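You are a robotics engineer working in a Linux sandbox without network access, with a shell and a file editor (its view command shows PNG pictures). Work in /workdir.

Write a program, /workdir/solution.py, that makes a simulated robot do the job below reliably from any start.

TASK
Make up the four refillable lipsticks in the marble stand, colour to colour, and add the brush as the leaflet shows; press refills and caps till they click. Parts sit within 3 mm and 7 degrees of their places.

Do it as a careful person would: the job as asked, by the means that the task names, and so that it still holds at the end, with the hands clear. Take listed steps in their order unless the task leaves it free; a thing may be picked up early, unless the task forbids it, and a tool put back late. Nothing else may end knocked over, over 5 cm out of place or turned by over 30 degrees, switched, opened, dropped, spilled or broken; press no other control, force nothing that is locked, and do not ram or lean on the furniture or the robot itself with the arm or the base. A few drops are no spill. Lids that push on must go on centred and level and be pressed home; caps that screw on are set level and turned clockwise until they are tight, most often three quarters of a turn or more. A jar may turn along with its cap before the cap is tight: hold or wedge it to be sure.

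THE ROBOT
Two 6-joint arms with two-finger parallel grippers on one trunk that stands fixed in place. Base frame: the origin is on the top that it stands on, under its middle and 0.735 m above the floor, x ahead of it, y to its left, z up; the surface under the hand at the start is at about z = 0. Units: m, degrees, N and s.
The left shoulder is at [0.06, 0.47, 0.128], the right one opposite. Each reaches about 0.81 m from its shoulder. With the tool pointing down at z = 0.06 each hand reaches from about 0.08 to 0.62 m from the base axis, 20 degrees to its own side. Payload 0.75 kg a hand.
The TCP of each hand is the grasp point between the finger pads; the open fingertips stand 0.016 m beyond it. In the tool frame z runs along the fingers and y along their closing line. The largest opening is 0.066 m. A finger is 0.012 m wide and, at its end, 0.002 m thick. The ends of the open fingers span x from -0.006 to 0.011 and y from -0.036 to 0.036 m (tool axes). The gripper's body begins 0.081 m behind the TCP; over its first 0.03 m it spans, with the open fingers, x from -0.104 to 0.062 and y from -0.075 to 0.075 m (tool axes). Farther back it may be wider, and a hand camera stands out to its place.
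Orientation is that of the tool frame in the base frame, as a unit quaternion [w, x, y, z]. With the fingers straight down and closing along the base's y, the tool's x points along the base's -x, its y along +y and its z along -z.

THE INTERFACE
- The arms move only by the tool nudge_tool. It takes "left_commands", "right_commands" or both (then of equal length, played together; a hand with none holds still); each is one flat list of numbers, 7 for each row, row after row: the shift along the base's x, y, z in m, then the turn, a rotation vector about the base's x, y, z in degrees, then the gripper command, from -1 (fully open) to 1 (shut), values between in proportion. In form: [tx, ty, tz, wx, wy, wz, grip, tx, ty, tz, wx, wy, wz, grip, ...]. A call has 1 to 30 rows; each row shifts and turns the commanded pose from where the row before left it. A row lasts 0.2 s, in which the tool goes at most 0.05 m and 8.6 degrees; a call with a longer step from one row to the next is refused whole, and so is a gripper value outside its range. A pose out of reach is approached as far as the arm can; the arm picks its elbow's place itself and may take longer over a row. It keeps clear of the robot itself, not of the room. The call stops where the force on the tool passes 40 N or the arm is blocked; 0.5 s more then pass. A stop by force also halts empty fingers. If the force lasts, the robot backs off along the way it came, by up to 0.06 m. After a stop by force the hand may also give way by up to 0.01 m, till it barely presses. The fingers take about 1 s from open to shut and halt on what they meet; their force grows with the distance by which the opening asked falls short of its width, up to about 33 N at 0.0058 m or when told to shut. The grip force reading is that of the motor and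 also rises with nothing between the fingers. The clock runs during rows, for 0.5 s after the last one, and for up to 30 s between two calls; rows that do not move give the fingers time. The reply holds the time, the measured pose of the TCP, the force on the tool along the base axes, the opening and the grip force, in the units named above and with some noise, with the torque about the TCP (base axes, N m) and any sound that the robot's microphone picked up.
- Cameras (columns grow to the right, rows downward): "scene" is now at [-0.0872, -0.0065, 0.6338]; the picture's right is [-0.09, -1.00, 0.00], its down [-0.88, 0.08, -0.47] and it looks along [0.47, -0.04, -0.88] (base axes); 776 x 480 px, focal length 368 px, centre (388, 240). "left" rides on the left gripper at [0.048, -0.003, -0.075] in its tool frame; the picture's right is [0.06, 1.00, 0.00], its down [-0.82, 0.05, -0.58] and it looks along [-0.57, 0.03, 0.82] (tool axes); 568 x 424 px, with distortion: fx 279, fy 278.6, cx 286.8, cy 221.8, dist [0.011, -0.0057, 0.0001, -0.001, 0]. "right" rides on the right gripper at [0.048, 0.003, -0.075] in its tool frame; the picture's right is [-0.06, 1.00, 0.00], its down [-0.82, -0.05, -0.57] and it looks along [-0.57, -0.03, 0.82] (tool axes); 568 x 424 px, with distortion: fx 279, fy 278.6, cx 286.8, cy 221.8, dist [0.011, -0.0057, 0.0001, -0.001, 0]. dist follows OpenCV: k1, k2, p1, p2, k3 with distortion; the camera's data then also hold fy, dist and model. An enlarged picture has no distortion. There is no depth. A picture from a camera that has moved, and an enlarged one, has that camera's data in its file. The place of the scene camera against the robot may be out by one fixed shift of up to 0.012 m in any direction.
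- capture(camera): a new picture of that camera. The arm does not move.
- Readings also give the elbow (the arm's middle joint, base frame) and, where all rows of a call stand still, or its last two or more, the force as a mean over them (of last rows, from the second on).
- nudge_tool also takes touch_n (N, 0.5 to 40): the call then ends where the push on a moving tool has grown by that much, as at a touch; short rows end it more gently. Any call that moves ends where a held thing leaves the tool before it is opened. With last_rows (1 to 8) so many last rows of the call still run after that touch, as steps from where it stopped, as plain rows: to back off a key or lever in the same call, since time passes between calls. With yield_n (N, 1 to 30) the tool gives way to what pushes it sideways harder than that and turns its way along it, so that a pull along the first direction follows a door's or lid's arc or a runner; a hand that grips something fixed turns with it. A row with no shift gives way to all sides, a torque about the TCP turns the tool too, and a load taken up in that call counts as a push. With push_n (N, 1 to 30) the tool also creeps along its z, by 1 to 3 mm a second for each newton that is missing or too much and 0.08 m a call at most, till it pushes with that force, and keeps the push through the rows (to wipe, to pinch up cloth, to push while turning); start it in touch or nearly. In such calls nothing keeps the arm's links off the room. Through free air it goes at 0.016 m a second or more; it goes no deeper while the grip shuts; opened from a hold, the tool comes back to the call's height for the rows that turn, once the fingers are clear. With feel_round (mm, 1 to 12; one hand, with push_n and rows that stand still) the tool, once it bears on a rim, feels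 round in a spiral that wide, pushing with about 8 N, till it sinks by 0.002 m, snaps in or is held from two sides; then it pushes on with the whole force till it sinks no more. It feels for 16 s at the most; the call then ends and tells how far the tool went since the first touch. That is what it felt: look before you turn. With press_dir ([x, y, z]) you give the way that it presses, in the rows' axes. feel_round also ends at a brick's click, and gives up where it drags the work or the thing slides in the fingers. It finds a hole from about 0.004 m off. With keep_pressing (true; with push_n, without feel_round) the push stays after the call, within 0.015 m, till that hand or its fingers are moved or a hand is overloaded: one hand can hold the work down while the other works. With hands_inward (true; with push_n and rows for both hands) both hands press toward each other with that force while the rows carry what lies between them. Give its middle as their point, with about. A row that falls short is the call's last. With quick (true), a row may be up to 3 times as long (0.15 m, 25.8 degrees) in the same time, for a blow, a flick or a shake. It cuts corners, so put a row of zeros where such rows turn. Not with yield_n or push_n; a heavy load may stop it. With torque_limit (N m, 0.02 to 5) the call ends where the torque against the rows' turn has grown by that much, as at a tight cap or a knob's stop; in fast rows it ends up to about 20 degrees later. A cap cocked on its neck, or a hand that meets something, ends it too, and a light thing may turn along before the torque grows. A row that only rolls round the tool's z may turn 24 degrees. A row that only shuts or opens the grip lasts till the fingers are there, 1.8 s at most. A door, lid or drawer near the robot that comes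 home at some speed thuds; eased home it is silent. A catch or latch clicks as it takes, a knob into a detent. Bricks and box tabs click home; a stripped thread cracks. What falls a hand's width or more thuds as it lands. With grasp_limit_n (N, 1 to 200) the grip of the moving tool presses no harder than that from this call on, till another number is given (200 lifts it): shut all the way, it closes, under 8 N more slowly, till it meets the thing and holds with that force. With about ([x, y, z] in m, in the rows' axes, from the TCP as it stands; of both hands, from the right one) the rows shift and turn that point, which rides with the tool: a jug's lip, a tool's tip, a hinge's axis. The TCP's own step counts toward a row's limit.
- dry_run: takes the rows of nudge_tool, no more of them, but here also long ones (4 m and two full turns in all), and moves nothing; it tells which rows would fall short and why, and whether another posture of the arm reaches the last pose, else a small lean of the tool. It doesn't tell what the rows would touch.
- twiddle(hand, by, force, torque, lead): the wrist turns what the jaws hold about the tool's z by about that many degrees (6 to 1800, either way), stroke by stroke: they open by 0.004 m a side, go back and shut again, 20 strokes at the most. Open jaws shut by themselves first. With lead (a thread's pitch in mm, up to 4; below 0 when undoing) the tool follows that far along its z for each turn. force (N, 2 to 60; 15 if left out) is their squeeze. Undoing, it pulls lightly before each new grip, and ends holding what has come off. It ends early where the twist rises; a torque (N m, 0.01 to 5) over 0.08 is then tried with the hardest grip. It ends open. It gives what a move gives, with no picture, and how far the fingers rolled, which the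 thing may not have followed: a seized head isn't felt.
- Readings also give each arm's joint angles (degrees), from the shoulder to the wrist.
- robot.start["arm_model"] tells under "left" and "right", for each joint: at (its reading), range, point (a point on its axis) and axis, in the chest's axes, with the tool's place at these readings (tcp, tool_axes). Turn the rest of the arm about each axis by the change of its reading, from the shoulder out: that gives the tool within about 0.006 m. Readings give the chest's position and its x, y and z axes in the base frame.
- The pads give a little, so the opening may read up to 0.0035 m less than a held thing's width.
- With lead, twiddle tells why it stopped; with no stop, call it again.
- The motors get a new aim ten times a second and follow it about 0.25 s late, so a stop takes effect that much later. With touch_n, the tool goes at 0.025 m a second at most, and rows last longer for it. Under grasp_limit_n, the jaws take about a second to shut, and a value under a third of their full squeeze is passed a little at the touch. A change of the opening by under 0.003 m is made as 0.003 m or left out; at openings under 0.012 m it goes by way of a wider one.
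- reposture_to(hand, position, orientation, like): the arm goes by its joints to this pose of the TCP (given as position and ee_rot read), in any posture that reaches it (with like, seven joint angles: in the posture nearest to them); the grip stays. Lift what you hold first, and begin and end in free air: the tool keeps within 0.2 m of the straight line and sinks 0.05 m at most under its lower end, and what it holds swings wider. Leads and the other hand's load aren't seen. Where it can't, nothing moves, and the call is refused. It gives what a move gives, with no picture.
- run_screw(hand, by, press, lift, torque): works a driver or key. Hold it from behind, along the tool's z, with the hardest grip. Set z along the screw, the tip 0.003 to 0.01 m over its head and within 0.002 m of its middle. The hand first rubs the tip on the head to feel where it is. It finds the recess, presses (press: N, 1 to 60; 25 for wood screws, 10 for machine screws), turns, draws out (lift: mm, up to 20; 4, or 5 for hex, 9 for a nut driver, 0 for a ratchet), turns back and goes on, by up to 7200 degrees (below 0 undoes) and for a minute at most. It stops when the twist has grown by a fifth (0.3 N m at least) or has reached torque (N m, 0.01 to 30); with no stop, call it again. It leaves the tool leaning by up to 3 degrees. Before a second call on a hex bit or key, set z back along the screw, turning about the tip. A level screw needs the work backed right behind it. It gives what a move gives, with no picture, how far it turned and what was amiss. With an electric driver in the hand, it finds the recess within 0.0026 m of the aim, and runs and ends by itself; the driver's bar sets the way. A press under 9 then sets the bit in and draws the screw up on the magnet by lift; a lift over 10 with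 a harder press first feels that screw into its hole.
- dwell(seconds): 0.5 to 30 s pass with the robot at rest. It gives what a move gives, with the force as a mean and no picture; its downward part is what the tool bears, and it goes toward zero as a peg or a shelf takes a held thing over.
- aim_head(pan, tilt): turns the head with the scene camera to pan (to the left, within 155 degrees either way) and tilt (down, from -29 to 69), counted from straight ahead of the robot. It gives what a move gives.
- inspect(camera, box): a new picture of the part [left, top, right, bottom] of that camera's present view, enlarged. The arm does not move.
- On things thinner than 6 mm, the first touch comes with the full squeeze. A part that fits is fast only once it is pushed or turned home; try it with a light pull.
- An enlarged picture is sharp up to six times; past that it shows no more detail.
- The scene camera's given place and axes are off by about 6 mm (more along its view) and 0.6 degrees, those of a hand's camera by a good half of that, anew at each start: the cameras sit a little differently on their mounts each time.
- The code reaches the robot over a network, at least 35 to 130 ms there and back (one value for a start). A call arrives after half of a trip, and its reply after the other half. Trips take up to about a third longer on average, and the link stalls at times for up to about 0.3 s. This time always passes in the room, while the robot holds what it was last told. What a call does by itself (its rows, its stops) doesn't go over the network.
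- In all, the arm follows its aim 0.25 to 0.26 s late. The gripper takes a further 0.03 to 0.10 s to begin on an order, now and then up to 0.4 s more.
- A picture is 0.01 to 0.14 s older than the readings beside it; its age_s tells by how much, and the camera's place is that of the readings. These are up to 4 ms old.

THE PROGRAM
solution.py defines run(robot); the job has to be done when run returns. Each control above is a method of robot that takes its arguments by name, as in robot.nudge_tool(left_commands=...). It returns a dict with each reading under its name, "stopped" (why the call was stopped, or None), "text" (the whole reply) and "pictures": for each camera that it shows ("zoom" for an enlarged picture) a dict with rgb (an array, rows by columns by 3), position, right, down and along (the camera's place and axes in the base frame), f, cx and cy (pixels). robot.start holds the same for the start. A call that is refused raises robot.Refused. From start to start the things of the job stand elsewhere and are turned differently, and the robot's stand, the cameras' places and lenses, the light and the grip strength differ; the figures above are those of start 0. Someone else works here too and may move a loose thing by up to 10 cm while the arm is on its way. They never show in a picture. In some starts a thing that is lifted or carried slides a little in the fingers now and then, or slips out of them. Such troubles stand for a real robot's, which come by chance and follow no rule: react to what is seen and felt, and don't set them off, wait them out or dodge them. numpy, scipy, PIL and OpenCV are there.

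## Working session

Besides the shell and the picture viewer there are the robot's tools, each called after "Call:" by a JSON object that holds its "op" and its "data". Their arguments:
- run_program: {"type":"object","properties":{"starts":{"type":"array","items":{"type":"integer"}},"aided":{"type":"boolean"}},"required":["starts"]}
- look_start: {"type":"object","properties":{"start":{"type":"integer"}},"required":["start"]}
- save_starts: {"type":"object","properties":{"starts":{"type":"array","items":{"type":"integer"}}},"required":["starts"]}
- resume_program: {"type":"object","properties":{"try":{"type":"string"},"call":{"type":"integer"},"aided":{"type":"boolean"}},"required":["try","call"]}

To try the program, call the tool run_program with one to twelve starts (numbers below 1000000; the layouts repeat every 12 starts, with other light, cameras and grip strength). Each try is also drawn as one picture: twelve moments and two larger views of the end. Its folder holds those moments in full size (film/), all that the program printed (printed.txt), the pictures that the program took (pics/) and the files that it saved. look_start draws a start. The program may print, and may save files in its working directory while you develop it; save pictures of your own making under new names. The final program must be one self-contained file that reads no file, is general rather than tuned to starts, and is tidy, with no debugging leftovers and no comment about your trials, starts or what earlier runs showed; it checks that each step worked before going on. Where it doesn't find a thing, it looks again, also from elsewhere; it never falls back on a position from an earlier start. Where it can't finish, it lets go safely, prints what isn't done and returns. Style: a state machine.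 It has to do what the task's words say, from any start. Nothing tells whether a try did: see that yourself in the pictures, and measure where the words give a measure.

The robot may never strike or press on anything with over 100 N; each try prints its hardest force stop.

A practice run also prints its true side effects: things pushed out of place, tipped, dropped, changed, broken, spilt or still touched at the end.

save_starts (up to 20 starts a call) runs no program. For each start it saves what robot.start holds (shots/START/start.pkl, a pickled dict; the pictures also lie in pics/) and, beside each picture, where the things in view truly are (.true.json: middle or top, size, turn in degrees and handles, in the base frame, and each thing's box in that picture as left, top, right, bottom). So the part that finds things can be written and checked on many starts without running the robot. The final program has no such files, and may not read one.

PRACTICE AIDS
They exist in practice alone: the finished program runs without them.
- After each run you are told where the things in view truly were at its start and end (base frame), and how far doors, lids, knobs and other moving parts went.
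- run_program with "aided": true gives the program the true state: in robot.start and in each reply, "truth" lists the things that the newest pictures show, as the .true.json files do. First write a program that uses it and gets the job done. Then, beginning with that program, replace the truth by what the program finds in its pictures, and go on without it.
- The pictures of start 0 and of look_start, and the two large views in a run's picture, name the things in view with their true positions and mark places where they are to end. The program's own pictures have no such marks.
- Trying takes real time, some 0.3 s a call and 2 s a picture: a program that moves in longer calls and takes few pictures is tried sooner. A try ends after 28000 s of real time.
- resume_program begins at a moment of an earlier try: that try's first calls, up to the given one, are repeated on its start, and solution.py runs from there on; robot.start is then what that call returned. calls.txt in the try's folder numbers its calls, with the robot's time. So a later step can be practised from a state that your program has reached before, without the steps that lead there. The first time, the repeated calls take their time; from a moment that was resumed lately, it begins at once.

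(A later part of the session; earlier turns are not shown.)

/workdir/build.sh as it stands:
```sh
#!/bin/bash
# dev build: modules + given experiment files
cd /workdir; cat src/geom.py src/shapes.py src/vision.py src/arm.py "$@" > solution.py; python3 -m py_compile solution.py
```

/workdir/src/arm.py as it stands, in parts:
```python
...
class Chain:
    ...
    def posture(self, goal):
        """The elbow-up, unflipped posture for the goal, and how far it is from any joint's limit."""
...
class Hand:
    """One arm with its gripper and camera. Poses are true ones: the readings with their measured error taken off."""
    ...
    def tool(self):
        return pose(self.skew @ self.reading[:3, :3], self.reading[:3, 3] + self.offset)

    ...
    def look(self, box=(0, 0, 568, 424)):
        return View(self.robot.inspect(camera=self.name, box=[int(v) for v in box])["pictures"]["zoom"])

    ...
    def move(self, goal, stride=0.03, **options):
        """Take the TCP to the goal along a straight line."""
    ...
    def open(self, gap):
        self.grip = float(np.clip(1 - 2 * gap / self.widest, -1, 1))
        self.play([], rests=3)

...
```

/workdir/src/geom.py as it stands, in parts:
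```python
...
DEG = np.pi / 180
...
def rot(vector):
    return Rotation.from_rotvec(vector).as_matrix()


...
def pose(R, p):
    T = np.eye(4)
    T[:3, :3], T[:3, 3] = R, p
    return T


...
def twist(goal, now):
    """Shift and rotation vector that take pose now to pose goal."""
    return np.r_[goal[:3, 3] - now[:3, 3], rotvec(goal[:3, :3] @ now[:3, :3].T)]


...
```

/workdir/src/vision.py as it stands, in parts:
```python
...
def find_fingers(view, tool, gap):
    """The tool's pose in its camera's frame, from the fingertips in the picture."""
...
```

```bash
cd /workdir && cat src/arm.py && cat e.py && cat dev.py && cat plot.py | head -40 && cat mont.py
```

```text
# ---------------------------------------------------------------- arms

class Chain:
    """The kinematics of one arm."""

    def __init__(self, model, chest):
        self.used = [i for i, (low, high) in enumerate(model["range"]) if high > low]
        self.zero, self.limits = (np.radians(model[key])[self.used] for key in ("at", "range"))
        self.points, self.axes = np.array(model["point"])[self.used] + chest, unit(model["axis"])[self.used]
        self.tool = pose(Rotation.from_matrix(np.transpose(model["tool_axes"])).as_matrix(), model["tcp"] + chest)

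    def forward(self, q):
        """The tool's pose, its Jacobian and the joints' places."""
        T, points, axes = np.eye(4), [], []
        for R, point, axis in zip(rot(self.axes * (q - self.zero)[:, None]), self.points, self.axes):
            points.append(apply(T, point))
            axes.append(T[:3, :3] @ axis)
            T = T @ pose(R, point - R @ point)
        T, points, axes = T @ self.tool, np.array(points), np.array(axes)
        return T, np.c_[np.cross(axes, T[:3, 3] - points), axes].T, points

    def solve(self, goal, q):
        """The joint angles near q that come closest to the goal."""
        for _ in range(40):
            T, J, _ = self.forward(q)
            error = twist(goal, T)
            if np.abs(error).max() < 1e-6:
                break
            step = np.linalg.solve(J.T @ J + 1e-6 * np.eye(6), J.T @ error)
            q = q + step * min(1, 0.4 / np.abs(step).max())
        return q

    def posture(self, goal):
        """The elbow-up, unflipped posture for the goal, and how far it is from any joint's limit."""
        q = self.zero.copy()
        q[0] += self.axes[0, 2] * wrap(heading(goal[:3, 3] - self.points[0]) - heading(self.tool[:3, 3] - self.points[0]))
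        q[1:5] = np.radians([15, 90, 0, 75])
        T = self.forward(q)[0]
        upright = swing(goal[:3, 2], T[:3, 2]) @ goal[:3, :3]
        q[5] += rotvec(upright @ T[:3, :3].T) @ T[:3, 2] * np.sign(self.axes[5] @ self.tool[:3, 2])
        q = wrap(self.solve(goal, q))
        if np.abs(twist(goal, self.forward(q)[0])).max() > 1e-3:
            return q, -np.pi
        return q, min((q - self.limits[:, 0]).min(), (self.limits[:, 1] - q).min(), q[4] - 10 * DEG)


class Hand:
    """One arm with its gripper and camera. Poses are true ones: the readings with their measured error taken off."""

    widest = 66 * MM
    ignored = np.array([0.06, 0.1, 0.1, 0.08, 0.08, 0.5]) * DEG

    def __init__(self, robot, name):
        self.robot, self.name = robot, name
        self.chain = Chain(robot.start["arm_model"][name], np.array(robot.start["chest position"]))
        self.offset, self.skew = np.zeros(3), np.eye(3)
        self.friction = np.array([0.62, 1.35, 0.85, 0.2, 0.1, 0.35]) * DEG
        self.way, self.grip = np.zeros(6), -1.0
        self.read(robot.start)
        self.mount = inv(View(robot.start["pictures"][name]).given) @ self.reading

    def read(self, reply):
        w, x, y, z = reply[self.name + "_ee_rot"]
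        self.reading = pose(Rotation.from_quat([x, y, z, w]).as_matrix(), reply[self.name + "_position"])
        self.q = self.chain.solve(self.reading, np.radians(reply[self.name + "_joint angles"])[self.chain.used])
        self.gap, self.force = reply[self.name + "_finger_gap"], np.array(reply[self.name + "_force"])
        self.reply = reply

    @property
    def tool(self):
        return pose(self.skew @ self.reading[:3, :3], self.reading[:3, 3] + self.offset)

    @property
    def camera(self):
        return self.tool @ inv(self.mount)

    def locate(self, camera):
        """Correct the readings so that the hand's camera has this pose."""
        tool = camera @ self.mount
        self.offset, self.skew = tool[:3, 3] - self.reading[:3, 3], tool[:3, :3] @ self.reading[:3, :3].T

    def as_read(self, T):
        return pose(self.skew.T @ T[:3, :3], T[:3, 3] - self.offset)

    def look(self, box=(0, 0, 568, 424)):
        return View(self.robot.inspect(camera=self.name, box=[int(v) for v in box])["pictures"]["zoom"])

    def play(self, steps, rests=2, **options):
        """Send rows of shifts and turns, then rest. Returns why the arm stopped early, if it did."""
        rows = [[*step[:3], *step[3:] / DEG, self.grip] for step in [*steps, *np.zeros((rests, 6))]]
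        for first in range(0, len(rows), 30):
            numbers = [float(v) for row in rows[first:first + 30] for v in row]
            self.read(self.robot.nudge_tool(**{self.name + "_commands": numbers}, **options))
            if self.reply["stopped"]:
                return self.reply["stopped"]
        return None

    def slack(self, q):
        """How far each joint's command must change before the joint turns round; the shoulder's grows with reach."""
        reach = norm((self.chain.forward(q)[0][:3, 3] - self.chain.points[0])[:2])
        return self.friction * [1, np.clip(reach / 0.47, 0.5, 1.3), 1, 1, 1, 1]

    def follow(self, postures, **options):
        """Run through the postures, taking up the friction's slack wherever a joint turns round."""
        slack, last = self.slack(postures[-1]), self.q
        aims = [self.chain.forward(last + self.way * slack / 2)[0]]
        for q in postures:
            moves = np.abs(q - last) > self.ignored * (self.way * (q - last) <= 0)
            self.way, last = np.where(moves, np.sign(q - last), self.way), np.where(moves, q, last)
            aims.append(self.chain.forward(last + self.way * slack / 2)[0])
        steps = []
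        for step in map(twist, aims[1:], aims):
            count = int(max(norm(step[:3]) / 0.048, norm(step[3:]) / (8.3 * DEG))) + 1
            steps += [step / count] * count
        return self.play(steps, **options)

    def move(self, goal, stride=0.03, **options):
        """Take the TCP to the goal along a straight line."""
        goal, start, q = self.as_read(goal), self.reading, self.q
        change = twist(goal, start)
        end = self.chain.solve(goal, q) if norm(change[3:]) < 0.3 and norm(change[:3]) < 0.1 else self.chain.posture(goal)[0]
        count = int(max(norm(change[:3]) / stride, np.abs(end - q).max() / (7 * DEG))) + 1
        postures = []
        for share in np.arange(1, count + 1) / count:
            between = q + share * (end - q)
            T = pose(self.chain.forward(between)[0][:3, :3], start[:3, 3] + share * change[:3])
            postures.append(self.chain.solve(T, between))
        return self.follow(postures, **options)

    def settle(self, goal, within, point=np.zeros(3), tries=6):
        """Correct the pose till the given point of the tool is within this distance of its place."""
        for _ in range(tries):
            miss = apply(goal, point) - apply(self.tool, point)
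            self.log.append(np.r_[miss / MM, twist(goal, self.tool)[3:] / DEG])  #DEV
            if norm(miss * [1, 1, 0.6]) < within and angle(goal[:3, 2], self.tool[:3, 2]) < DEG:
                return True
            before, way = self.q, self.way
            wanted = self.chain.solve(self.as_read(goal), before)
            if self.follow([wanted], rests=1):
                return False
            turned = (self.way * way < 0) & (np.abs(wanted - before) < 1.5 * DEG)
            short = np.clip((wanted - self.q) * self.way, -0.3 * DEG, 0.3 * DEG)
            self.friction[:3] = np.clip(self.friction + 0.4 * short * turned, 0.3 * DEG, 2 * DEG)[:3]
        return False
    log = []  #DEV

    def open(self, gap):
        self.grip = float(np.clip(1 - 2 * gap / self.widest, -1, 1))
        self.play([], rests=3)

    def shut(self, **options):
        self.grip = 1.0
        self.play([], rests=3, **options)

import pickle
np.set_printoptions(precision=2,suppress=True,linewidth=200)
U=np.array([MM,MM,MM,DEG,DEG,DEG])
DOWN=np.diag([-1.,1,-1])
PICS=[]
def snap(H,tag,box=(0,0,568,424)):
    r=H.robot.inspect(camera=H.name,box=list(box));PICS.append((tag,H.name,r['pictures']['zoom'],H.tool,H.mount,H.gap,r.get('truth')));pickle.dump(PICS,open('pics.pkl','wb'))
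    return View(r['pictures']['zoom'])
def say(H,tag): 
    extra=[l for l in H.reply['text'].split('\n') if not any(l.startswith(k) for k in('clock','left_','right_','chest','head'))]
    print(tag,H.tool[:3,3]/MM,'F',H.force,'gap %.1f'%(H.gap/MM),H.reply['stopped'] or '',[e for e in extra if 'allow' not in e] or '')
def run(robot):
    tr=robot.start['truth']
    th=[t for t in tr if t['name']=='marble stand'][0]
    Ts=pose(rot(Z*th['yaw']*DEG),[*th['centre'][:2],0.026])
    L,R=Hand(robot,'left'),Hand(robot,'right')
    Rd=rot(Z*(th['yaw']+90)*DEG)@DOWN
    park={L:pose(DOWN,[0.28,0.3,0.2]),R:pose(DOWN,[0.28,-0.3,0.2])}
    for H in (L,R): H.move(park[H])
    for H in (L,R):
        H.mount,sh=find_fingers(H.look([130,100,430,324]),H.mount,H.gap);print('mount',sh)
        H.move(pose(Rd,Ts[:3,3]+[0,0,0.10]))
        T,sh=find_stand(H.look(),inv(H.camera)@Ts,30*MM);H.locate(Ts@inv(T));print('stand',sh,H.offset/MM,rotvec(H.skew)/DEG)
        H.move(park[H])

    socket=apply(Ts,STAND.sockets[0])
    for H,kind,name,idx,grasp,rim in ((L,'case','lipstick case',0,32,0),(R,'refill','lipstick refill',0,41,18),(L,'cap','refill case cap',0,38,19)):
        c=[t for t in tr if t['name']==name][idx];shape=shape_of(kind,0)
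        P=pose(np.eye(3),[*c['centre'][:2],0.004])
        H.open(2*shape.radius+0.02)
        H.move(pose(Rd,P[:3,3]+[0,0,0.13]))
        for up in (0.05,0.022):
            H.move(pose(Rd,P[:3,3]+Z*(grasp*MM+up)))
            v=snap(H,kind+' above');back=inv(H.camera)
            sc,T=v.search(shape,[back@P],20*MM)
            T,sh=max((v.fit(shape,shift(unit(T[:3,3])*d*MM)@T,(6,4,2.5,2),trust([20,20,5],1,back[:3,:3]),prior=back@P) for d in(-8,-4,0,4,8)),key=lambda f:f[1])
            new=H.camera@T;print(kind,'found %.2f %.2f'%(sc,sh),twist(new,P)/U);P=pose(np.eye(3),new[:3,3])
        snap(H,kind+' abovez',(190,60,380,202))
        G=pose(Rd,P[:3,3]+Z*grasp*MM)
        H.move(G,stride=0.01);H.settle(G,1.2*MM)
        H.shut();held=inv(H.tool)@P
        H.move(shift([0,0,0.1])@G)
        v=snap(H,kind+' heldz',(170,100,410,280))
        T,sh=v.fit(shape,H.mount@held,(14,9,6,4,2.5,2),trust([4,1,4],[1,2,1],H.mount[:3,:3]));print('held %.2f'%sh,twist(inv(H.mount)@T,held)/U);held=inv(H.mount)@T
        O=R if H is L else L;sg=1 if H is L else -1
        H.move(pose(rot(-Z*90*DEG*sg)@DOWN,[0.22,0.03*sg,0.16]))
        mid=apply(H.tool@held,shape.middle)
        for tilt in (50,72,95):
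            Ro=rot(X*tilt*DEG*sg)@rot(Z*90*DEG*sg)@DOWN
            g=pose(Ro,mid-Ro@np.array([0.0,0,0.095]))
            if tilt==50: O.move(shift([0,-0.05*sg,0])@g)
            O.move(g);say(O,'side')
            v=O.look();px=v.project(apply(inv(O.camera),mid))*568/v.size[0]
            snap(O,kind+' side',np.r_[px-[90,67],px+[90,67]].astype(int).tolist());PICS[-1]+=(inv(O.camera)@H.tool@held,)
        O.move(shift([0,-0.08*sg,0.03])@g);O.move(park[O])
        def goal(z,o=(0,0)):
            Rt=swing(Rd@held[:3,2],Z)@Rd
            return pose(Rt,socket+np.r_[o,z]*MM-Rt@held[:3,3])
        H.move(goal(rim+65))
        for z in (rim+45,rim+35 if kind=='cap' else rim+5):
            H.move(goal(z),stride=0.01)
            v=snap(H,kind+' hover');T,sh=find_stand(v,inv(H.camera)@Ts,8*MM);o=H.offset;H.locate(Ts@inv(T));print('stand %.2f'%sh,(H.offset-o)/MM)
        top=z
        for o in ((0,0),(1,0),(-1,0),(0,1),(0,-1),(2,0),(-2,0),(0,2),(0,-2),(3,0),(-3,0),(0,3),(0,-3),(0,0)):
            H.move(goal(top+1,o));H.move(goal(top-2,o));H.settle(goal(top-2,o),0.5*MM,held[:3,3],tries=8);a=(apply(H.tool,held[:3,3])-socket)/MM
            H.move(goal(top-(15 if kind!='cap' else 30),o),stride=0.003);print(o,'from',a,'to',(apply(H.tool,held[:3,3])-socket)/MM,'F',H.force)
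        for k in range(12):
            H.follow([H.chain.solve(shift([0,0,-0.003])@H.reading,H.q)],rests=2)
            print('  foot',(apply(H.tool,held[:3,3])-socket)/MM,end=' ');say(H,'')
            if H.reply['stopped'] or H.force[2]>{'case':8}.get(kind,24) or 'snap' in H.reply['text']:break
        H.play([np.r_[0,0,0.002,0,0,0]]*int(H.force[2]/2.6));say(H,'relaxed')
        H.open(2*shape.radius+0.01)
        H.move(shift([0,0,0.05])@H.tool,stride=0.01);snap(H,kind+' after');H.move(shift([0,0,0.03])@H.tool)
        H.move(park[H])
import pickle,json,glob,os,sys,time
for _f in ('geom','shapes','vision','arm','job'):
    if os.path.exists(f'/workdir/src/{_f}.py'): exec(compile(open(f'/workdir/src/{_f}.py').read(),f'src/{_f}.py','exec'))
np.set_printoptions(precision=2,suppress=True,linewidth=200)
U=np.array([MM,MM,MM,DEG,DEG,DEG])
def qR(q): return Rotation.from_quat([q[1],q[2],q[3],q[0]]).as_matrix()
def drawv(view,s=1.5,trace=None,text=''):
    im=cv2.resize(view.rgb[...,::-1],None,fx=s,fy=s,interpolation=cv2.INTER_CUBIC)
    px,w=trace or getattr(view,'trace',([],[]))
    for p,k in zip(px,w):
        cv2.circle(im,tuple(int(v) for v in np.round(np.clip((p+0.5)*s-0.5,-9999,9999)*16)),16,(0,255,0) if k>0.4 else (255,0,255),-1,cv2.LINE_AA,4)
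    cv2.putText(im,text,(3,im.shape[0]-6),0,0.5,(0,255,255),1,cv2.LINE_AA)
    return im
from plot import *
import cv2,numpy as np
COL=[(200,0,0),(0,150,0),(0,0,220),(0,140,200),(180,0,180),(120,120,0),(0,0,0)]
def plot(series,w=520,h=300,title='',ylim=None,xlim=None):
    im=np.full((h,w,3),255,np.uint8)
    xs=np.concatenate([s[0] for s in series]);ys=np.concatenate([s[1] for s in series])
    x0,x1=xlim or (xs.min(),xs.max());y0,y1=ylim or (ys.min(),ys.max());y1+=1e-9;x1+=1e-9
    f=lambda x,y:(int(40+(x-x0)/(x1-x0)*(w-50)),int(h-20-(y-y0)/(y1-y0)*(h-40)))
    for t in np.linspace(y0,y1,9):
        cv2.line(im,f(x0,t),f(x1,t),(225,225,225),1);cv2.putText(im,'%.2f'%t,(0,f(x0,t)[1]+3),0,0.35,(0,0,0),1)
    for t in np.linspace(x0,x1,6): cv2.putText(im,'%.1f'%t,(f(t,y0)[0]-10,h-5),0,0.35,(0,0,0),1)
    for i,s in enumerate(series):
        p=[f(x,y) for x,y in zip(s[0],s[1])]
        for a,b in zip(p,p[1:]):cv2.line(im,a,b,COL[i%7],1,cv2.LINE_AA)
        for a in p:cv2.circle(im,a,1,COL[i%7],-1)
    cv2.putText(im,title,(45,13),0,0.45,(0,0,0),1)
    return im
def grid(ims,cols,out):
    while len(ims)%cols:ims.append(np.full_like(ims[0],255))
    cv2.imwrite(out,np.vstack([np.hstack(ims[i:i+cols]) for i in range(0,len(ims),cols)]))
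import sys
from PIL import Image, ImageDraw
def mont(files,out,cols=2,scale=1.0,label=True):
    ims=[Image.open(f).convert('RGB') for f in files]
    w=int(max(i.width for i in ims)*scale);h=int(max(i.height for i in ims)*scale)
    rows=(len(ims)+cols-1)//cols
    im=Image.new('RGB',(w*cols,h*rows))
    for k,i in enumerate(ims):
        i=i.resize((int(i.width*scale),int(i.height*scale)),Image.LANCZOS)
        if label:
            d=ImageDraw.Draw(i); t='/'.join(files[k].split('/')[-3:]).replace('/pics',''); d.rectangle([0,0,6*len(t)+4,12],fill=(0,0,0)); d.text((2,0),t,fill=(255,255,0))
        im.paste(i,((k%cols)*w,(k//cols)*h))
    im.save(out)
if __name__=='__main__':
    mont(sys.argv[4:],sys.argv[1],int(sys.argv[2]),float(sys.argv[3]))
```

View /workdir/start0/pics/000_scene.png

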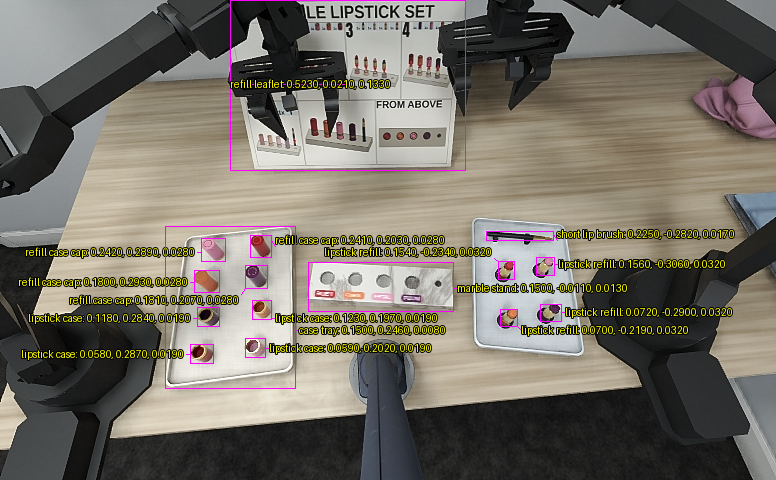

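```bash
cd /workdir && ls shots/0 shots/0/pics runs/ runs/011* | head -70; python3 -c "
import json;d=json.load(open('shots/0/pics/000_scene.true.json'))
d=d if isinstance(d,list) else d.get('things',d)
for t in d: print(json.dumps(t)[:330])
"
```

```text
runs/:
002_start0
003_start0
004_start0
004_start7
005_start0
005_start1
005_start2
005_start3
005_start4
005_start5
006_start0
007_start0
007_start5
007_start8
008_start0
008_start5
009_start0
010_start0
011_start0

runs/011_start0:
calls.txt
film
film.png
pics
pics.pkl
printed.txt
solution.py

shots/0:
pics
start.pkl

shots/0/pics:
000_left.json
000_left.png
000_left.true.json
000_right.json
000_right.png
000_right.true.json
000_scene.json
000_scene.png
000_scene.true.json
{"name": "marble stand", "centre": [0.15, -0.011, 0.013], "size": [0.25, 0.07, 0.026], "yaw": -98.0, "tilt": 0, "foot_top_z": [0.0, 0.026], "box": [308, 262, 453, 311]}
{"name": "lipstick case", "centre": [0.058, 0.287, 0.019], "size": [0.024, 0.024, 0.03], "yaw": -88.0, "tilt": 0, "foot_top_z": [0.004, 0.034], "box": [190, 344, 213, 363]}
{"name": "lipstick case", "centre": [0.123, 0.197, 0.019], "size": [0.024, 0.024, 0.03], "yaw": -88.0, "tilt": 0, "foot_top_z": [0.004, 0.034], "box": [252, 300, 271, 319]}
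{"name": "lipstick case", "centre": [0.059, 0.202, 0.019], "size": [0.024, 0.024, 0.03], "yaw": -88.0, "tilt": 0, "foot_top_z": [0.004, 0.034], "box": [245, 338, 265, 357]}
{"name": "lipstick case", "centre": [0.118, 0.284, 0.019], "size": [0.024, 0.024, 0.03], "yaw": -88.0, "tilt": 0, "foot_top_z": [0.004, 0.034], "box": [197, 307, 219, 326]}
{"name": "short lip brush", "centre": [0.225, -0.282, 0.017], "size": [0.01, 0.01, 0.126], "yaw": -10.0, "tilt": 90, "foot_top_z": [0.011, 0.023], "box": [486, 231, 553, 240]}
{"name": "lipstick refill", "centre": [0.154, -0.234, 0.032], "size": [0.017, 0.017, 0.056], "yaw": -100.0, "tilt": 0, "foot_top_z": [0.004, 0.06], "box": [498, 261, 514, 279]}
{"name": "refill case cap", "centre": [0.241, 0.203, 0.028], "size": [0.024, 0.024, 0.047], "yaw": -88.0, "tilt": 0, "foot_top_z": [0.004, 0.051], "box": [250, 235, 271, 257]}
{"name": "lipstick refill", "centre": [0.07, -0.219, 0.032], "size": [0.017, 0.017, 0.056], "yaw": -50.0, "tilt": 0, "foot_top_z": [0.004, 0.06], "box": [500, 309, 517, 326]}
{"name": "refill case cap", "centre": [0.18, 0.293, 0.028], "size": [0.024, 0.024, 0.047], "yaw": -88.0, "tilt": 0, "foot_top_z": [0.004, 0.051], "box": [194, 270, 219, 292]}
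{"name": "lipstick refill", "centre": [0.156, -0.306, 0.032], "size": [0.017, 0.017, 0.056], "yaw": 0.0, "tilt": 0, "foot_top_z": [0.004, 0.06], "box": [536, 257, 554, 275]}
{"name": "refill case cap", "centre": [0.242, 0.289, 0.028], "size": [0.024, 0.024, 0.047], "yaw": -88.0, "tilt": 0, "foot_top_z": [0.004, 0.051], "box": [201, 238, 225, 261]}
{"name": "lipstick refill", "centre": [0.072, -0.29, 0.032], "size": [0.017, 0.017, 0.056], "yaw": 50.0, "tilt": 0, "foot_top_z": [0.004, 0.06], "box": [540, 304, 561, 321]}
{"name": "refill case cap", "centre": [0.181, 0.207, 0.028], "size": [0.024, 0.024, 0.047], "yaw": -88.0, "tilt": 0, "foot_top_z": [0.004, 0.051], "box": [245, 265, 267, 288]}
{"name": "refill leaflet", "centre": [0.523, 0.021, 0.133], "size": [0.42, 0.193, 0.265], "yaw": -94.0, "tilt": 0, "foot_top_z": [0.0, 0.265], "box": [230, 0, 465, 170]}
{"name": "case tray", "centre": [0.15, 0.246, 0.008], "size": [0.2, 0.27, 0.016], "yaw": -88.0, "tilt": 0, "foot_top_z": [0.0, 0.016], "box": [165, 226, 295, 388]}
```

```bash
cd /workdir && ls runs/011_start0/film runs/011_start0/pics | head -50; python3 -c "
from PIL import Image
import glob
for f in sorted(glob.glob('runs/011_start0/film/*'))[:3]: print(f,Image.open(f).size)
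import pickle
s=pickle.load(open('shots/0/start.pkl','rb'));print(s.keys());print(s['arm_model']['left'])
"
```

```text
runs/011_start0/film:
00_0s.png
01_27s.png
02_68s.png
03_91s.png
04_114s.png
05_160s.png
06_199s.png
07_281s.png
08_348s.png
09_435s.png
10_597s.png
11_635s.png

runs/011_start0/pics:
000_left.json
000_left.png
000_right.json
000_right.png
000_scene.json
000_scene.png
003_zoom.json
003_zoom.png
006_zoom.json
006_zoom.png
008_zoom.json
008_zoom.png
011_zoom.json
011_zoom.png
017_zoom.json
017_zoom.png
020_zoom.json
020_zoom.png
021_zoom.json
021_zoom.png
026_zoom.json
026_zoom.png
031_zoom.json
031_zoom.png
032_zoom.json
032_zoom.png
035_zoom.json
035_zoom.png
036_zoom.json
036_zoom.png
038_zoom.json
038_zoom.png
039_zoom.json
039_zoom.png
047_zoom.json
runs/011_start0/film/00_0s.png (640, 400)
runs/011_start0/film/01_27s.png (640, 400)
runs/011_start0/film/02_68s.png (640, 400)
dict_keys(['stopped', 'text', 'clock', 'left_position', 'left_ee_rot', 'left_force', 'left_torque', 'left_finger_gap', 'left_gripper_force', 'left_joint angles', 'left_elbow', 'right_position', 'right_ee_rot', 'right_force', 'right_torque', 'right_finger_gap', 'right_gripper_force', 'right_joint angles', 'right_elbow', 'chest position', 'chest axes', 'head pan, tilt', 'pictures', 'arm_model'])
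{'at': [53.52, 25.16, 0.0, 56.91, 0.01, 99.29, 53.2], 'range': [[-175.0, 175.0], [-104.0, 70.0], [0.0, 0.0], [2.0, 178.0], [-175.0, 175.0], [-105.0, 126.0], [-175.0, 175.0]], 'point': [[0.06, 0.47, -0.048], [0.06, 0.47, 0.0], [0.06, 0.47, 0.0], [0.1679, 0.3241, 0.2463], [0.2856, 0.1648, 0.2739], [0.3445, 0.0852, 0.2877], [0.343, 0.0872, 0.1829]], 'axis': [[0.0, 0.0, -1.0], [0.8041, 0.5945, 0.0], [0.0, 0.0, 0.0], [0.8041, 0.5945, 0.0], [-0.5888, 0.7964, -0.138], [0.8041, 0.5945, -0.0002], [0.0143, -0.019, 0.9997]], 'slides': [False, False, False, False, False, False, False], 'tcp': [0.3417, 0.089, 0.088], 'tool_axes': [[-0.9999, 0.0048, 0.0136], [0.0051, 0.9998, 0.0189], [-0.0135, 0.019, -0.9997]]}
```

View /workdir/runs/011_start0/film.png

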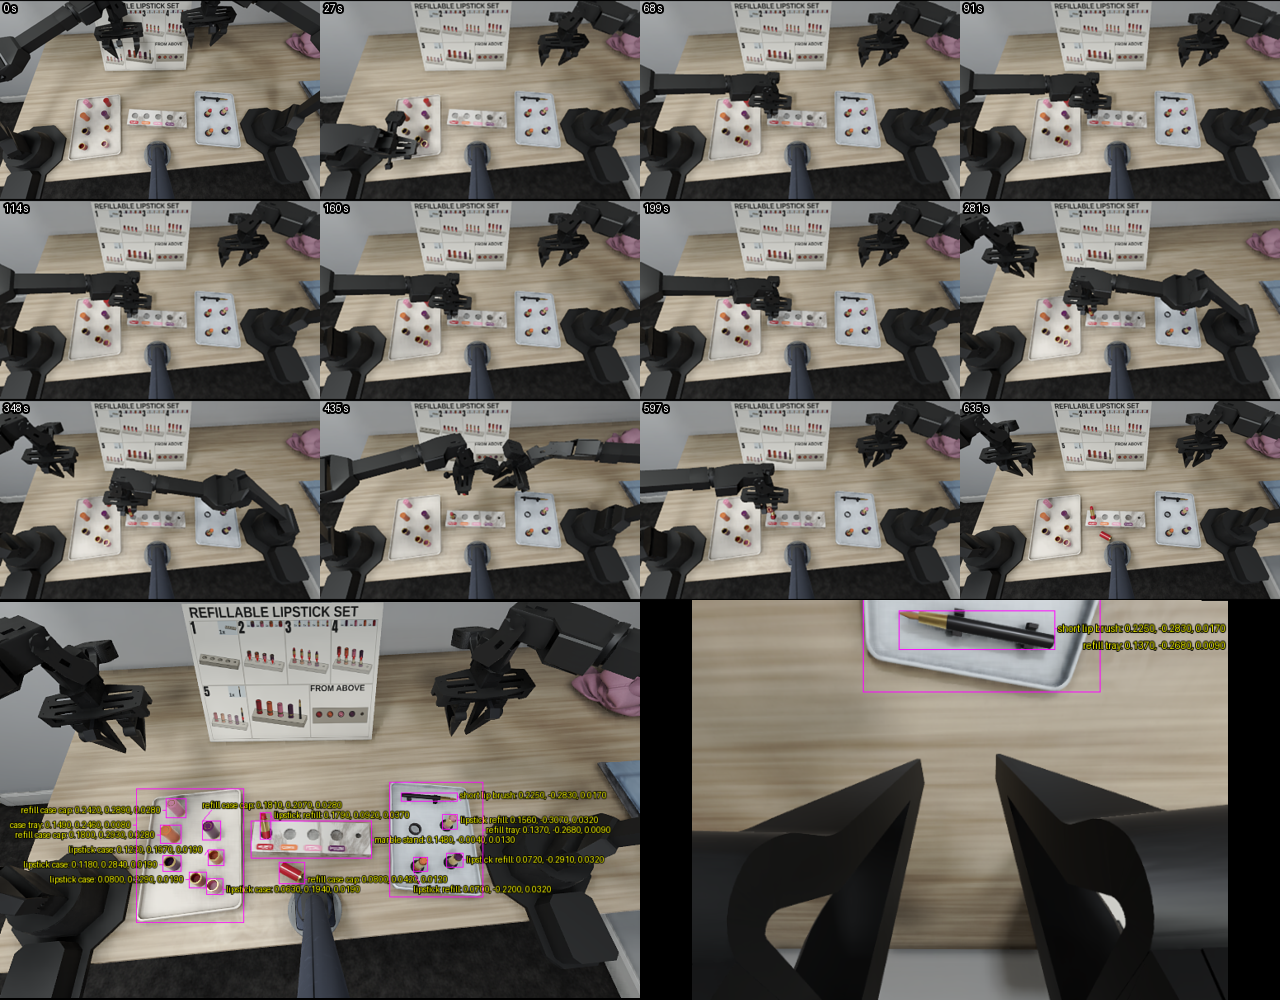

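```bash
cd /workdir && cat > e2.py <<'EOF'

np.set_printoptions(precision=3,suppress=True,linewidth=200)
DOWN=np.diag([-1.,1,-1])
def run(robot):
    L,R=Hand(robot,'left'),Hand(robot,'right')
    L.move(pose(DOWN,[0.25,0.2,0.25]));R.move(pose(DOWN,[0.25,-0.33,0.25]))
    shown=0
    for z in (0.03,0.12):
      for yaw in (0,45,90,135,180,-45,-90,-135):
        for (ux,uy) in ((1,0),(0.707,0.707)):
            G=pose(rot(Z*yaw*DEG)@DOWN,[0.2*ux,0.2*uy,z])
            if L.chain.posture(G)[1]<0: print(z,yaw,'no');continue
            s=twist(G,L.reading)
            rows=[*s[:3],*s[3:]/DEG,-1]+[-0.006*ux,-0.006*uy,0,0,0,0,-1]*29
            try:
                r=robot.dry_run(left_commands=[float(v) for v in rows])
                if shown<2: print({k:v for k,v in r.items() if k!='pictures'});shown+=1
                print(z,yaw,ux,r['text'][:260].replace('\n',' | '))
            except Exception as e: print('err',e)
    r=robot.aim_head(pan=0,tilt=65);print(r.keys(),r['pictures'].keys())
    r=robot.inspect(camera='scene',box=[0,0,776,480])
    r=robot.aim_head(pan=0,tilt=69)
    r=robot.inspect(camera='scene',box=[0,0,776,480])
    # side view of the left gripper and the mast
    R.move(pose(rot(X*80*DEG)@rot(Z*90*DEG)@DOWN,[0.2,-0.25,0.2]));L.move(pose(DOWN,[0.2,0.0,0.12]))
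    R.look()
EOF
./build.sh e2.py
```

```text
(no output)
```

Call:
{"op": "run_program", "data": {"starts": [0]}}

```text
start 0: the program ran to its end; ended at 17 s after 41 calls; force stops 0; side effects: none; picture: runs/012_start0/film.png
truly, at the start (base frame, m): marble stand middle [0.15, -0.011, 0.013], turned -98.0 degrees; lipstick case middle [0.058, 0.287, 0.019], turned -88.0 degrees; lipstick case middle [0.123, 0.197, 0.019], turned -88.0 degrees; lipstick case middle [0.059, 0.202, 0.019], turned -88.0 degrees; lipstick case middle [0.118, 0.284, 0.019], turned -88.0 degrees; short lip brush middle [0.225, -0.282, 0.017], turned -10.0 degrees; lipstick refill middle [0.154, -0.234, 0.032], turned -100.0 degrees; refill case cap middle [0.241, 0.203, 0.028], turned -88.0 degrees; lipstick refill middle [0.07, -0.219, 0.032], turned -50.0 degrees; refill case cap middle [0.18, 0.293, 0.028], turned -88.0 degrees; lipstick refill middle [0.156, -0.306, 0.032], turned 0.0 degrees; refill case cap middle [0.242, 0.289, 0.028], turned -88.0 degrees; lipstick refill middle [0.072, -0.29, 0.032], turned 50.0 degrees; refill case cap middle [0.181, 0.207, 0.028], turned -88.0 degrees; refill leaflet middle [0.523, 0.021, 0.133], turned -94.0 degrees; case tray middle [0.15, 0.246, 0.008], turned -88.0 degrees
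truly, at the end (base frame, m): marble stand middle [0.15, -0.011, 0.013], turned -98.0 degrees; lipstick case middle [0.058, 0.287, 0.019], turned -88.0 degrees; lipstick case middle [0.123, 0.197, 0.019], turned -88.0 degrees; lipstick case middle [0.059, 0.202, 0.019], turned -88.0 degrees; lipstick case middle [0.118, 0.284, 0.019], turned -88.0 degrees; short lip brush middle [0.225, -0.282, 0.017], turned -10.0 degrees; lipstick refill middle [0.154, -0.234, 0.032], turned -100.0 degrees; refill case cap middle [0.241, 0.203, 0.028], turned -88.0 degrees; lipstick refill middle [0.07, -0.219, 0.032], turned -50.0 degrees; refill case cap middle [0.18, 0.293, 0.028], turned -88.0 degrees; lipstick refill middle [0.156, -0.306, 0.032], turned 0.0 degrees; refill case cap middle [0.242, 0.289, 0.028], turned -88.0 degrees; lipstick refill middle [0.072, -0.29, 0.032], turned 50.0 degrees; refill case cap middle [0.181, 0.207, 0.028], turned -88.0 degrees; refill tray middle [0.138, -0.267, 0.009], turned -100.0 degrees; case tray middle [0.15, 0.246, 0.008], turned -88.0 degrees
 1, 2, 3, 4, 5, 6, 7, 8, 9, 10, 11, 12, 13, 14, 15, 16, 17, 18, 19, 20, 21, 22, 23, 24, 25, 26, 27, 28, 29, 30 (row 1: joint 6 at its end (1 is at the shoulder); short by 0.044 m and 32.0 degrees; no clear posture reaches the las
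0.12 180 1 left hand would fall short: row 1, 2, 3, 4, 5, 6, 7, 8, 9, 10, 11, 12, 13, 14, 15, 16, 17, 18, 19, 20, 21, 22, 23, 24, 25, 26, 27, 28, 29, 30 (row 1: joint 6 at its end (1 is at the shoulder); short by 0.1 m and 73.0 degrees; no clear posture reaches the last 
0.12 180 0.707 left hand would fall short: row 1, 2, 3, 4, 5, 6, 7, 8, 9, 10, 11, 12, 13, 14, 15, 16, 17, 18, 19, 20, 21, 22, 23, 24, 25, 26, 27, 28, 29, 30 (row 1: joint 6 at its end (1 is at the shoulder); short by 0.075 m and 74.0 degrees; no clear posture reaches the las
0.12 -45 1 left hand would fall short: row 28, 29, 30 (row 28: the arm would meet the robot's body; short by 0.008 m and 0.0 degrees; no clear posture reaches the last pose from here)
0.12 -45 0.707 left hand would fall short: row 24, 25, 26, 27, 28, 29, 30 (row 24: the arm would meet the robot's body; short by 0.006 m and 0.0 degrees; no clear posture reaches the last pose from here)
0.12 -90 1 left hand would fall short: row 25, 26, 27, 28, 29, 30 (row 25: the arm would meet the robot's body; short by 0.005 m and 0.0 degrees; no clear posture reaches the last pose from here)
0.12 -90 0.707 left hand would fall short: row 25, 26, 27, 28, 29, 30 (row 25: the arm would meet the robot's body; short by 0.004 m and 0.0 degrees; no clear posture reaches the last pose from here)
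0.12 -135 1 left hand would fall short: row 28, 29, 30 (row 28: the arm would meet the robot's body; short by 0.003 m and 0.0 degrees; no clear posture reaches the last pose from here; it does with the tool turned by [0.0, 15.0, 0.0] degrees about the base axes)
0.12 -135 0.707 left hand would fall short: row 20, 21, 22, 23, 24, 25, 26, 27, 28, 29, 30 (row 20: the arm would meet the robot's body; short by 0.005 m and 0.0 degrees; no clear posture reaches the last pose from here; it does with the tool turned by [11.0, 11.0, 0.0] degre
dict_keys(['stopped', 'text', 'clock', 'left_position', 'left_ee_rot', 'left_force', 'left_torque', 'left_finger_gap', 'left_gripper_force', 'left_joint angles', 'left_elbow', 'right_position', 'right_ee_rot', 'right_force', 'right_torque', 'right_finger_gap', 'right_gripper_force', 'right_joint angles', 'right_elbow', 'chest position', 'chest axes', 'head pan, tilt', 'pictures']) dict_keys([])
```

```bash
cd /workdir && sed -E 's/row ([0-9]+, )+[0-9]+ //' runs/012_start0/printed.txt | cut -c1-150 | head -40; ls runs/012_start0/pics; python3 mont.py v/m.png 2 1 runs/012_start0/pics/0[34]*_zoom.png
```

```text
{'stopped': None, 'text': "left hand would fall short: (row 22: the arm would meet the robot's body; short by 0.005 m and 0.0 degrees; no clear postur
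0.03 0 1 left hand would fall short: (row 22: the arm would meet the robot's body; short by 0.005 m and 0.0 degrees; no clear posture reaches the last
{'stopped': None, 'text': "left hand would fall short: (row 20: the arm would meet the robot's body; short by 0.008 m and 0.0 degrees; no clear postur
0.03 0 0.707 left hand would fall short: (row 20: the arm would meet the robot's body; short by 0.008 m and 0.0 degrees; no clear posture reaches the 
0.03 45 1 left hand would fall short: (row 20: the arm would meet the robot's body; short by 0.009 m and 0.0 degrees; no clear posture reaches the las
0.03 45 0.707 left hand would fall short: (row 22: the arm would meet the robot's body; short by 0.005 m and 0.0 degrees; no clear posture reaches the
0.03 90 1 left hand would fall short: (row 18: the arm would meet the robot's body; short by 0.006 m and 0.0 degrees; no clear posture reaches the las
0.03 90 0.707 left hand would fall short: (row 14: joint 6 at its end (1 is at the shoulder); short by 0.008 m and 1.0 degrees; no clear posture reach
0.03 135 1 left hand would fall short: (row 1: joint 6 at its end (1 is at the shoulder); short by 0.069 m and 31.0 degrees; no clear posture reaches 
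0.03 135 0.707 left hand would fall short: (row 1: joint 6 at its end (1 is at the shoulder); short by 0.061 m and 32.0 degrees; no clear posture reac
0.03 180 1 left hand would fall short: (row 1: joint 6 at its end (1 is at the shoulder); short by 0.124 m and 74.0 degrees; no clear posture reaches 
0.03 180 0.707 left hand would fall short: (row 1: joint 6 at its end (1 is at the shoulder); short by 0.104 m and 74.0 degrees; no clear posture reac
0.03 -45 1 left hand would fall short: (row 20: the arm would meet the robot's body; short by 0.009 m and 0.0 degrees; no clear posture reaches the la
0.03 -45 0.707 left hand would fall short: (row 19: the arm would meet the robot's body; short by 0.009 m and 0.0 degrees; no clear posture reaches th
0.03 -90 1 left hand would fall short: (row 18: the arm would meet the robot's body; short by 0.005 m and 0.0 degrees; no clear posture reaches the la
0.03 -90 0.707 left hand would fall short: (row 21: the arm would meet the robot's body; short by 0.008 m and 0.0 degrees; no clear posture reaches th
0.03 -135 1 left hand would fall short: (row 20: the arm would meet the robot's body; short by 0.006 m and 0.0 degrees; no clear posture reaches the l
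0.03 -135 0.707 left hand would fall short: (row 15: the arm would meet the robot's body; short by 0.004 m and 0.0 degrees; no clear posture reaches t
0.12 0 1 left hand would fall short: (row 27: the arm would meet the robot's body; short by 0.005 m and 0.0 degrees; no clear posture reaches the last
0.12 0 0.707 left hand would fall short: (row 29: the arm would meet the robot's body; short by 0.008 m and 0.0 degrees; no clear posture reaches the 
0.12 45 1 left hand would fall short: (row 28: the arm would meet the robot's body; short by 0.007 m and 0.0 degrees; no clear posture reaches the las
0.12 45 0.707 left hand would fall short: (row 28: the arm would meet the robot's body; short by 0.008 m and 0.0 degrees; no clear posture reaches the
0.12 90 1 left hand would fall short: (row 19: joint 6 at its end (1 is at the shoulder); short by 0.008 m and 1.0 degrees; no clear posture reaches t
0.12 90 0.707 left hand would fall short: (row 14: joint 6 at its end (1 is at the shoulder); short by 0.008 m and 1.0 degrees; no clear posture reach
0.12 135 1 left hand would fall short: (row 1: joint 6 at its end (1 is at the shoulder); short by 0.056 m and 30.0 degrees; no clear posture reaches 
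0.12 135 0.707 left hand would fall short: (row 1: joint 6 at its end (1 is at the shoulder); short by 0.044 m and 32.0 degrees; no clear posture reac
0.12 180 1 left hand would fall short: (row 1: joint 6 at its end (1 is at the shoulder); short by 0.1 m and 73.0 degrees; no clear posture reaches th
0.12 180 0.707 left hand would fall short: (row 1: joint 6 at its end (1 is at the shoulder); short by 0.075 m and 74.0 degrees; no clear posture reac
0.12 -45 1 left hand would fall short: (row 28: the arm would meet the robot's body; short by 0.008 m and 0.0 degrees; no clear posture reaches the la
0.12 -45 0.707 left hand would fall short: (row 24: the arm would meet the robot's body; short by 0.006 m and 0.0 degrees; no clear posture reaches th
0.12 -90 1 left hand would fall short: (row 25: the arm would meet the robot's body; short by 0.005 m and 0.0 degrees; no clear posture reaches the la
0.12 -90 0.707 left hand would fall short: (row 25: the arm would meet the robot's body; short by 0.004 m and 0.0 degrees; no clear posture reaches th
0.12 -135 1 left hand would fall short: (row 28: the arm would meet the robot's body; short by 0.003 m and 0.0 degrees; no clear posture reaches the l
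0.12 -135 0.707 left hand would fall short: (row 20: the arm would meet the robot's body; short by 0.005 m and 0.0 degrees; no clear posture reaches t
dict_keys(['stopped', 'text', 'clock', 'left_position', 'left_ee_rot', 'left_force', 'left_torque', 'left_finger_gap', 'left_gripper_force', 'left_joi
000_left.json
000_left.png
000_right.json
000_right.png
000_scene.json
000_scene.png
037_zoom.json
037_zoom.png
039_zoom.json
039_zoom.png
043_zoom.json
043_zoom.png
```

View /workdir/v/m.png

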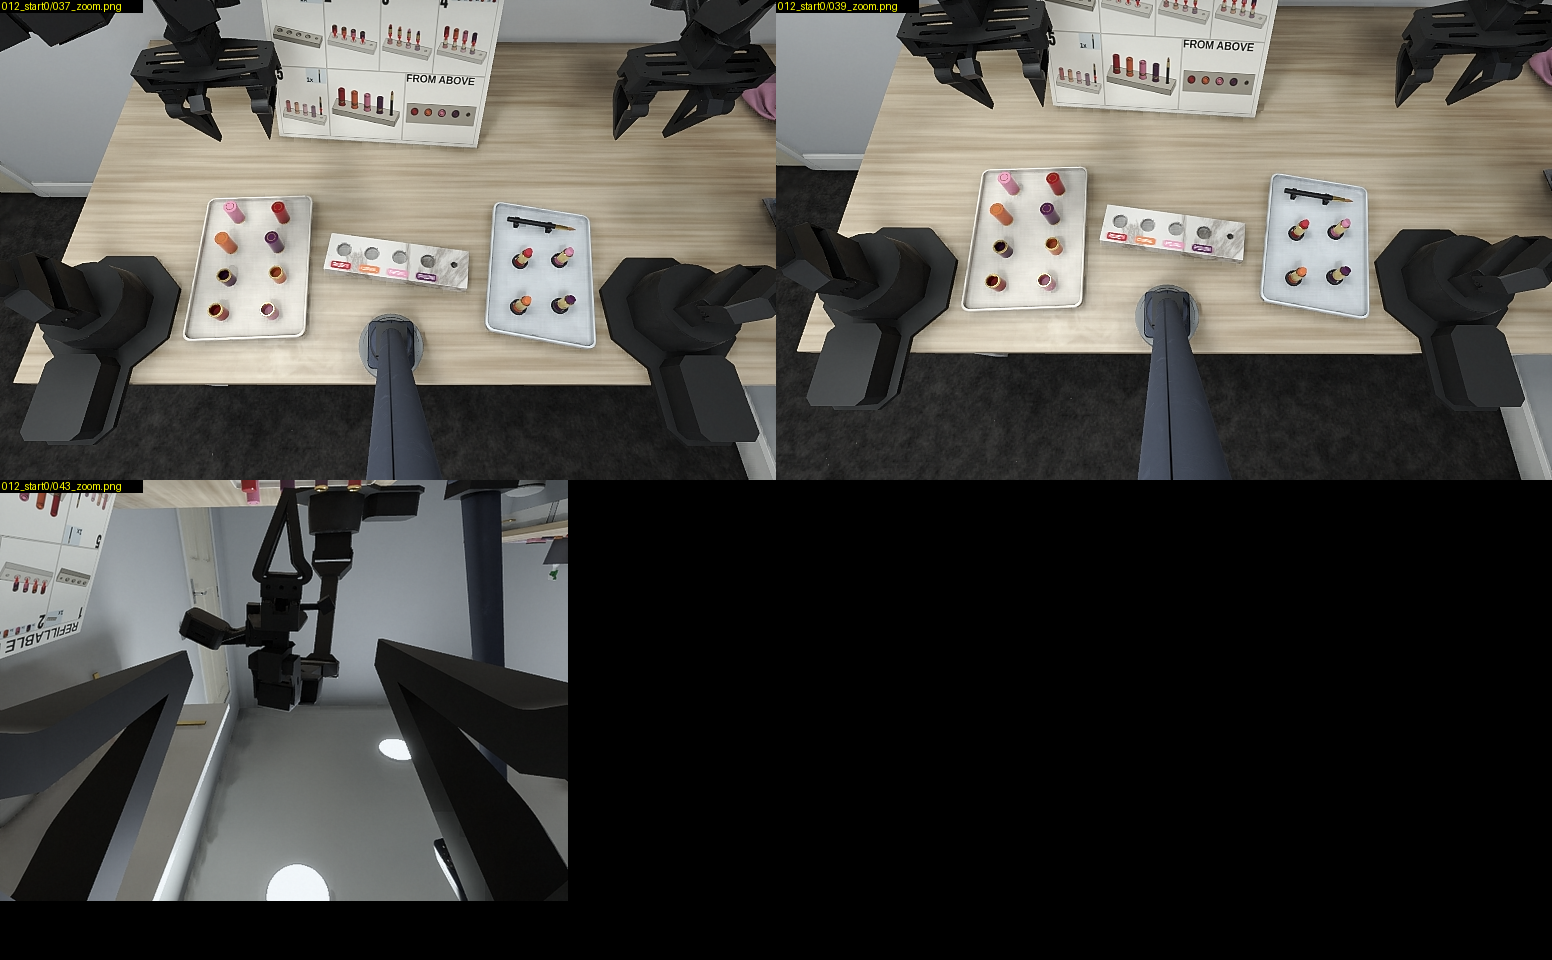

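```bash
cd /workdir && cat > e2.py <<'EOF'

DOWN=np.diag([-1.,1,-1])
def run(robot):
    L,R=Hand(robot,'left'),Hand(robot,'right')
    for H,s in ((L,1),(R,-1)):
        H.move(pose(DOWN,[0.22,H.tool[1,3],0.24]));H.move(pose(DOWN,[0.24,0.4*s,0.22]))
        print(find_fingers(H.look([130,100,430,324]),H.mount,H.gap)[1])
    robot.aim_head(pan=0,tilt=67)
    for t in (50,210):
        for l in (0,258,516):
            robot.inspect(camera='scene',box=[l,t,l+260,t+161])
EOF
./build.sh e2.py; cat > t.py <<'EOF'
from dev import *
for k in range(12):
    s=pickle.load(open(f'shots/{k}/start.pkl','rb'))
    tr=json.load(open(f'shots/{k}/pics/000_scene.true.json'))
    tr=tr if isinstance(tr,list) else tr['things']
    e=[t for t in tr if 'leaflet' in t['name']]
    print(k,s['left_position'],s['right_position'],[(t['centre'][:2],t['yaw']) for t in e])
EOF
python3 t.py
```

```text
0 [0.3417, 0.0891, 0.2161] [0.3079, -0.1738, 0.2737] [([0.523, 0.021], -94.0)]
1 [0.3446, 0.0761, 0.2161] [0.3176, -0.1534, 0.2638] [([0.493, -0.083], -85.0)]
2 [0.3513, 0.0321, 0.2157] [0.4031, -0.3577, 0.2659] [([0.395, -0.034], -86.0)]
3 [0.3258, 0.1372, 0.2501] [0.3196, -0.1476, 0.2174] [([0.467, -0.127], -94.0)]
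4 [0.3441, 0.0753, 0.2164] [0.3905, -0.2885, 0.2184] [([0.436, 0.028], -99.0)]
5 [0.2863, 0.0381, 0.2616] [0.4056, -0.2713, 0.2176] [([0.455, 0.007], -89.0)]
6 [0.3374, 0.1026, 0.2164] [0.3588, -0.2131, 0.2183] [([0.429, 0.018], -104.0)]
7 [0.3434, 0.0756, 0.216] [0.3833, -0.2636, 0.2177] [([0.456, 0.022], -87.0)]
8 [0.3345, 0.1143, 0.2557] [0.29, -0.2023, 0.2853] [([0.456, -0.031], -108.0)]
9 [0.3462, 0.0671, 0.2158] [0.3485, -0.2299, 0.2481] [([0.442, -0.077], -81.0)]
10 [0.3496, 0.0407, 0.2154] [0.2987, -0.1881, 0.2463] [([0.392, -0.031], -102.0)]
11 [0.3417, 0.0893, 0.2528] [0.3059, -0.1777, 0.2858] [([0.402, -0.092], -86.0)]
```

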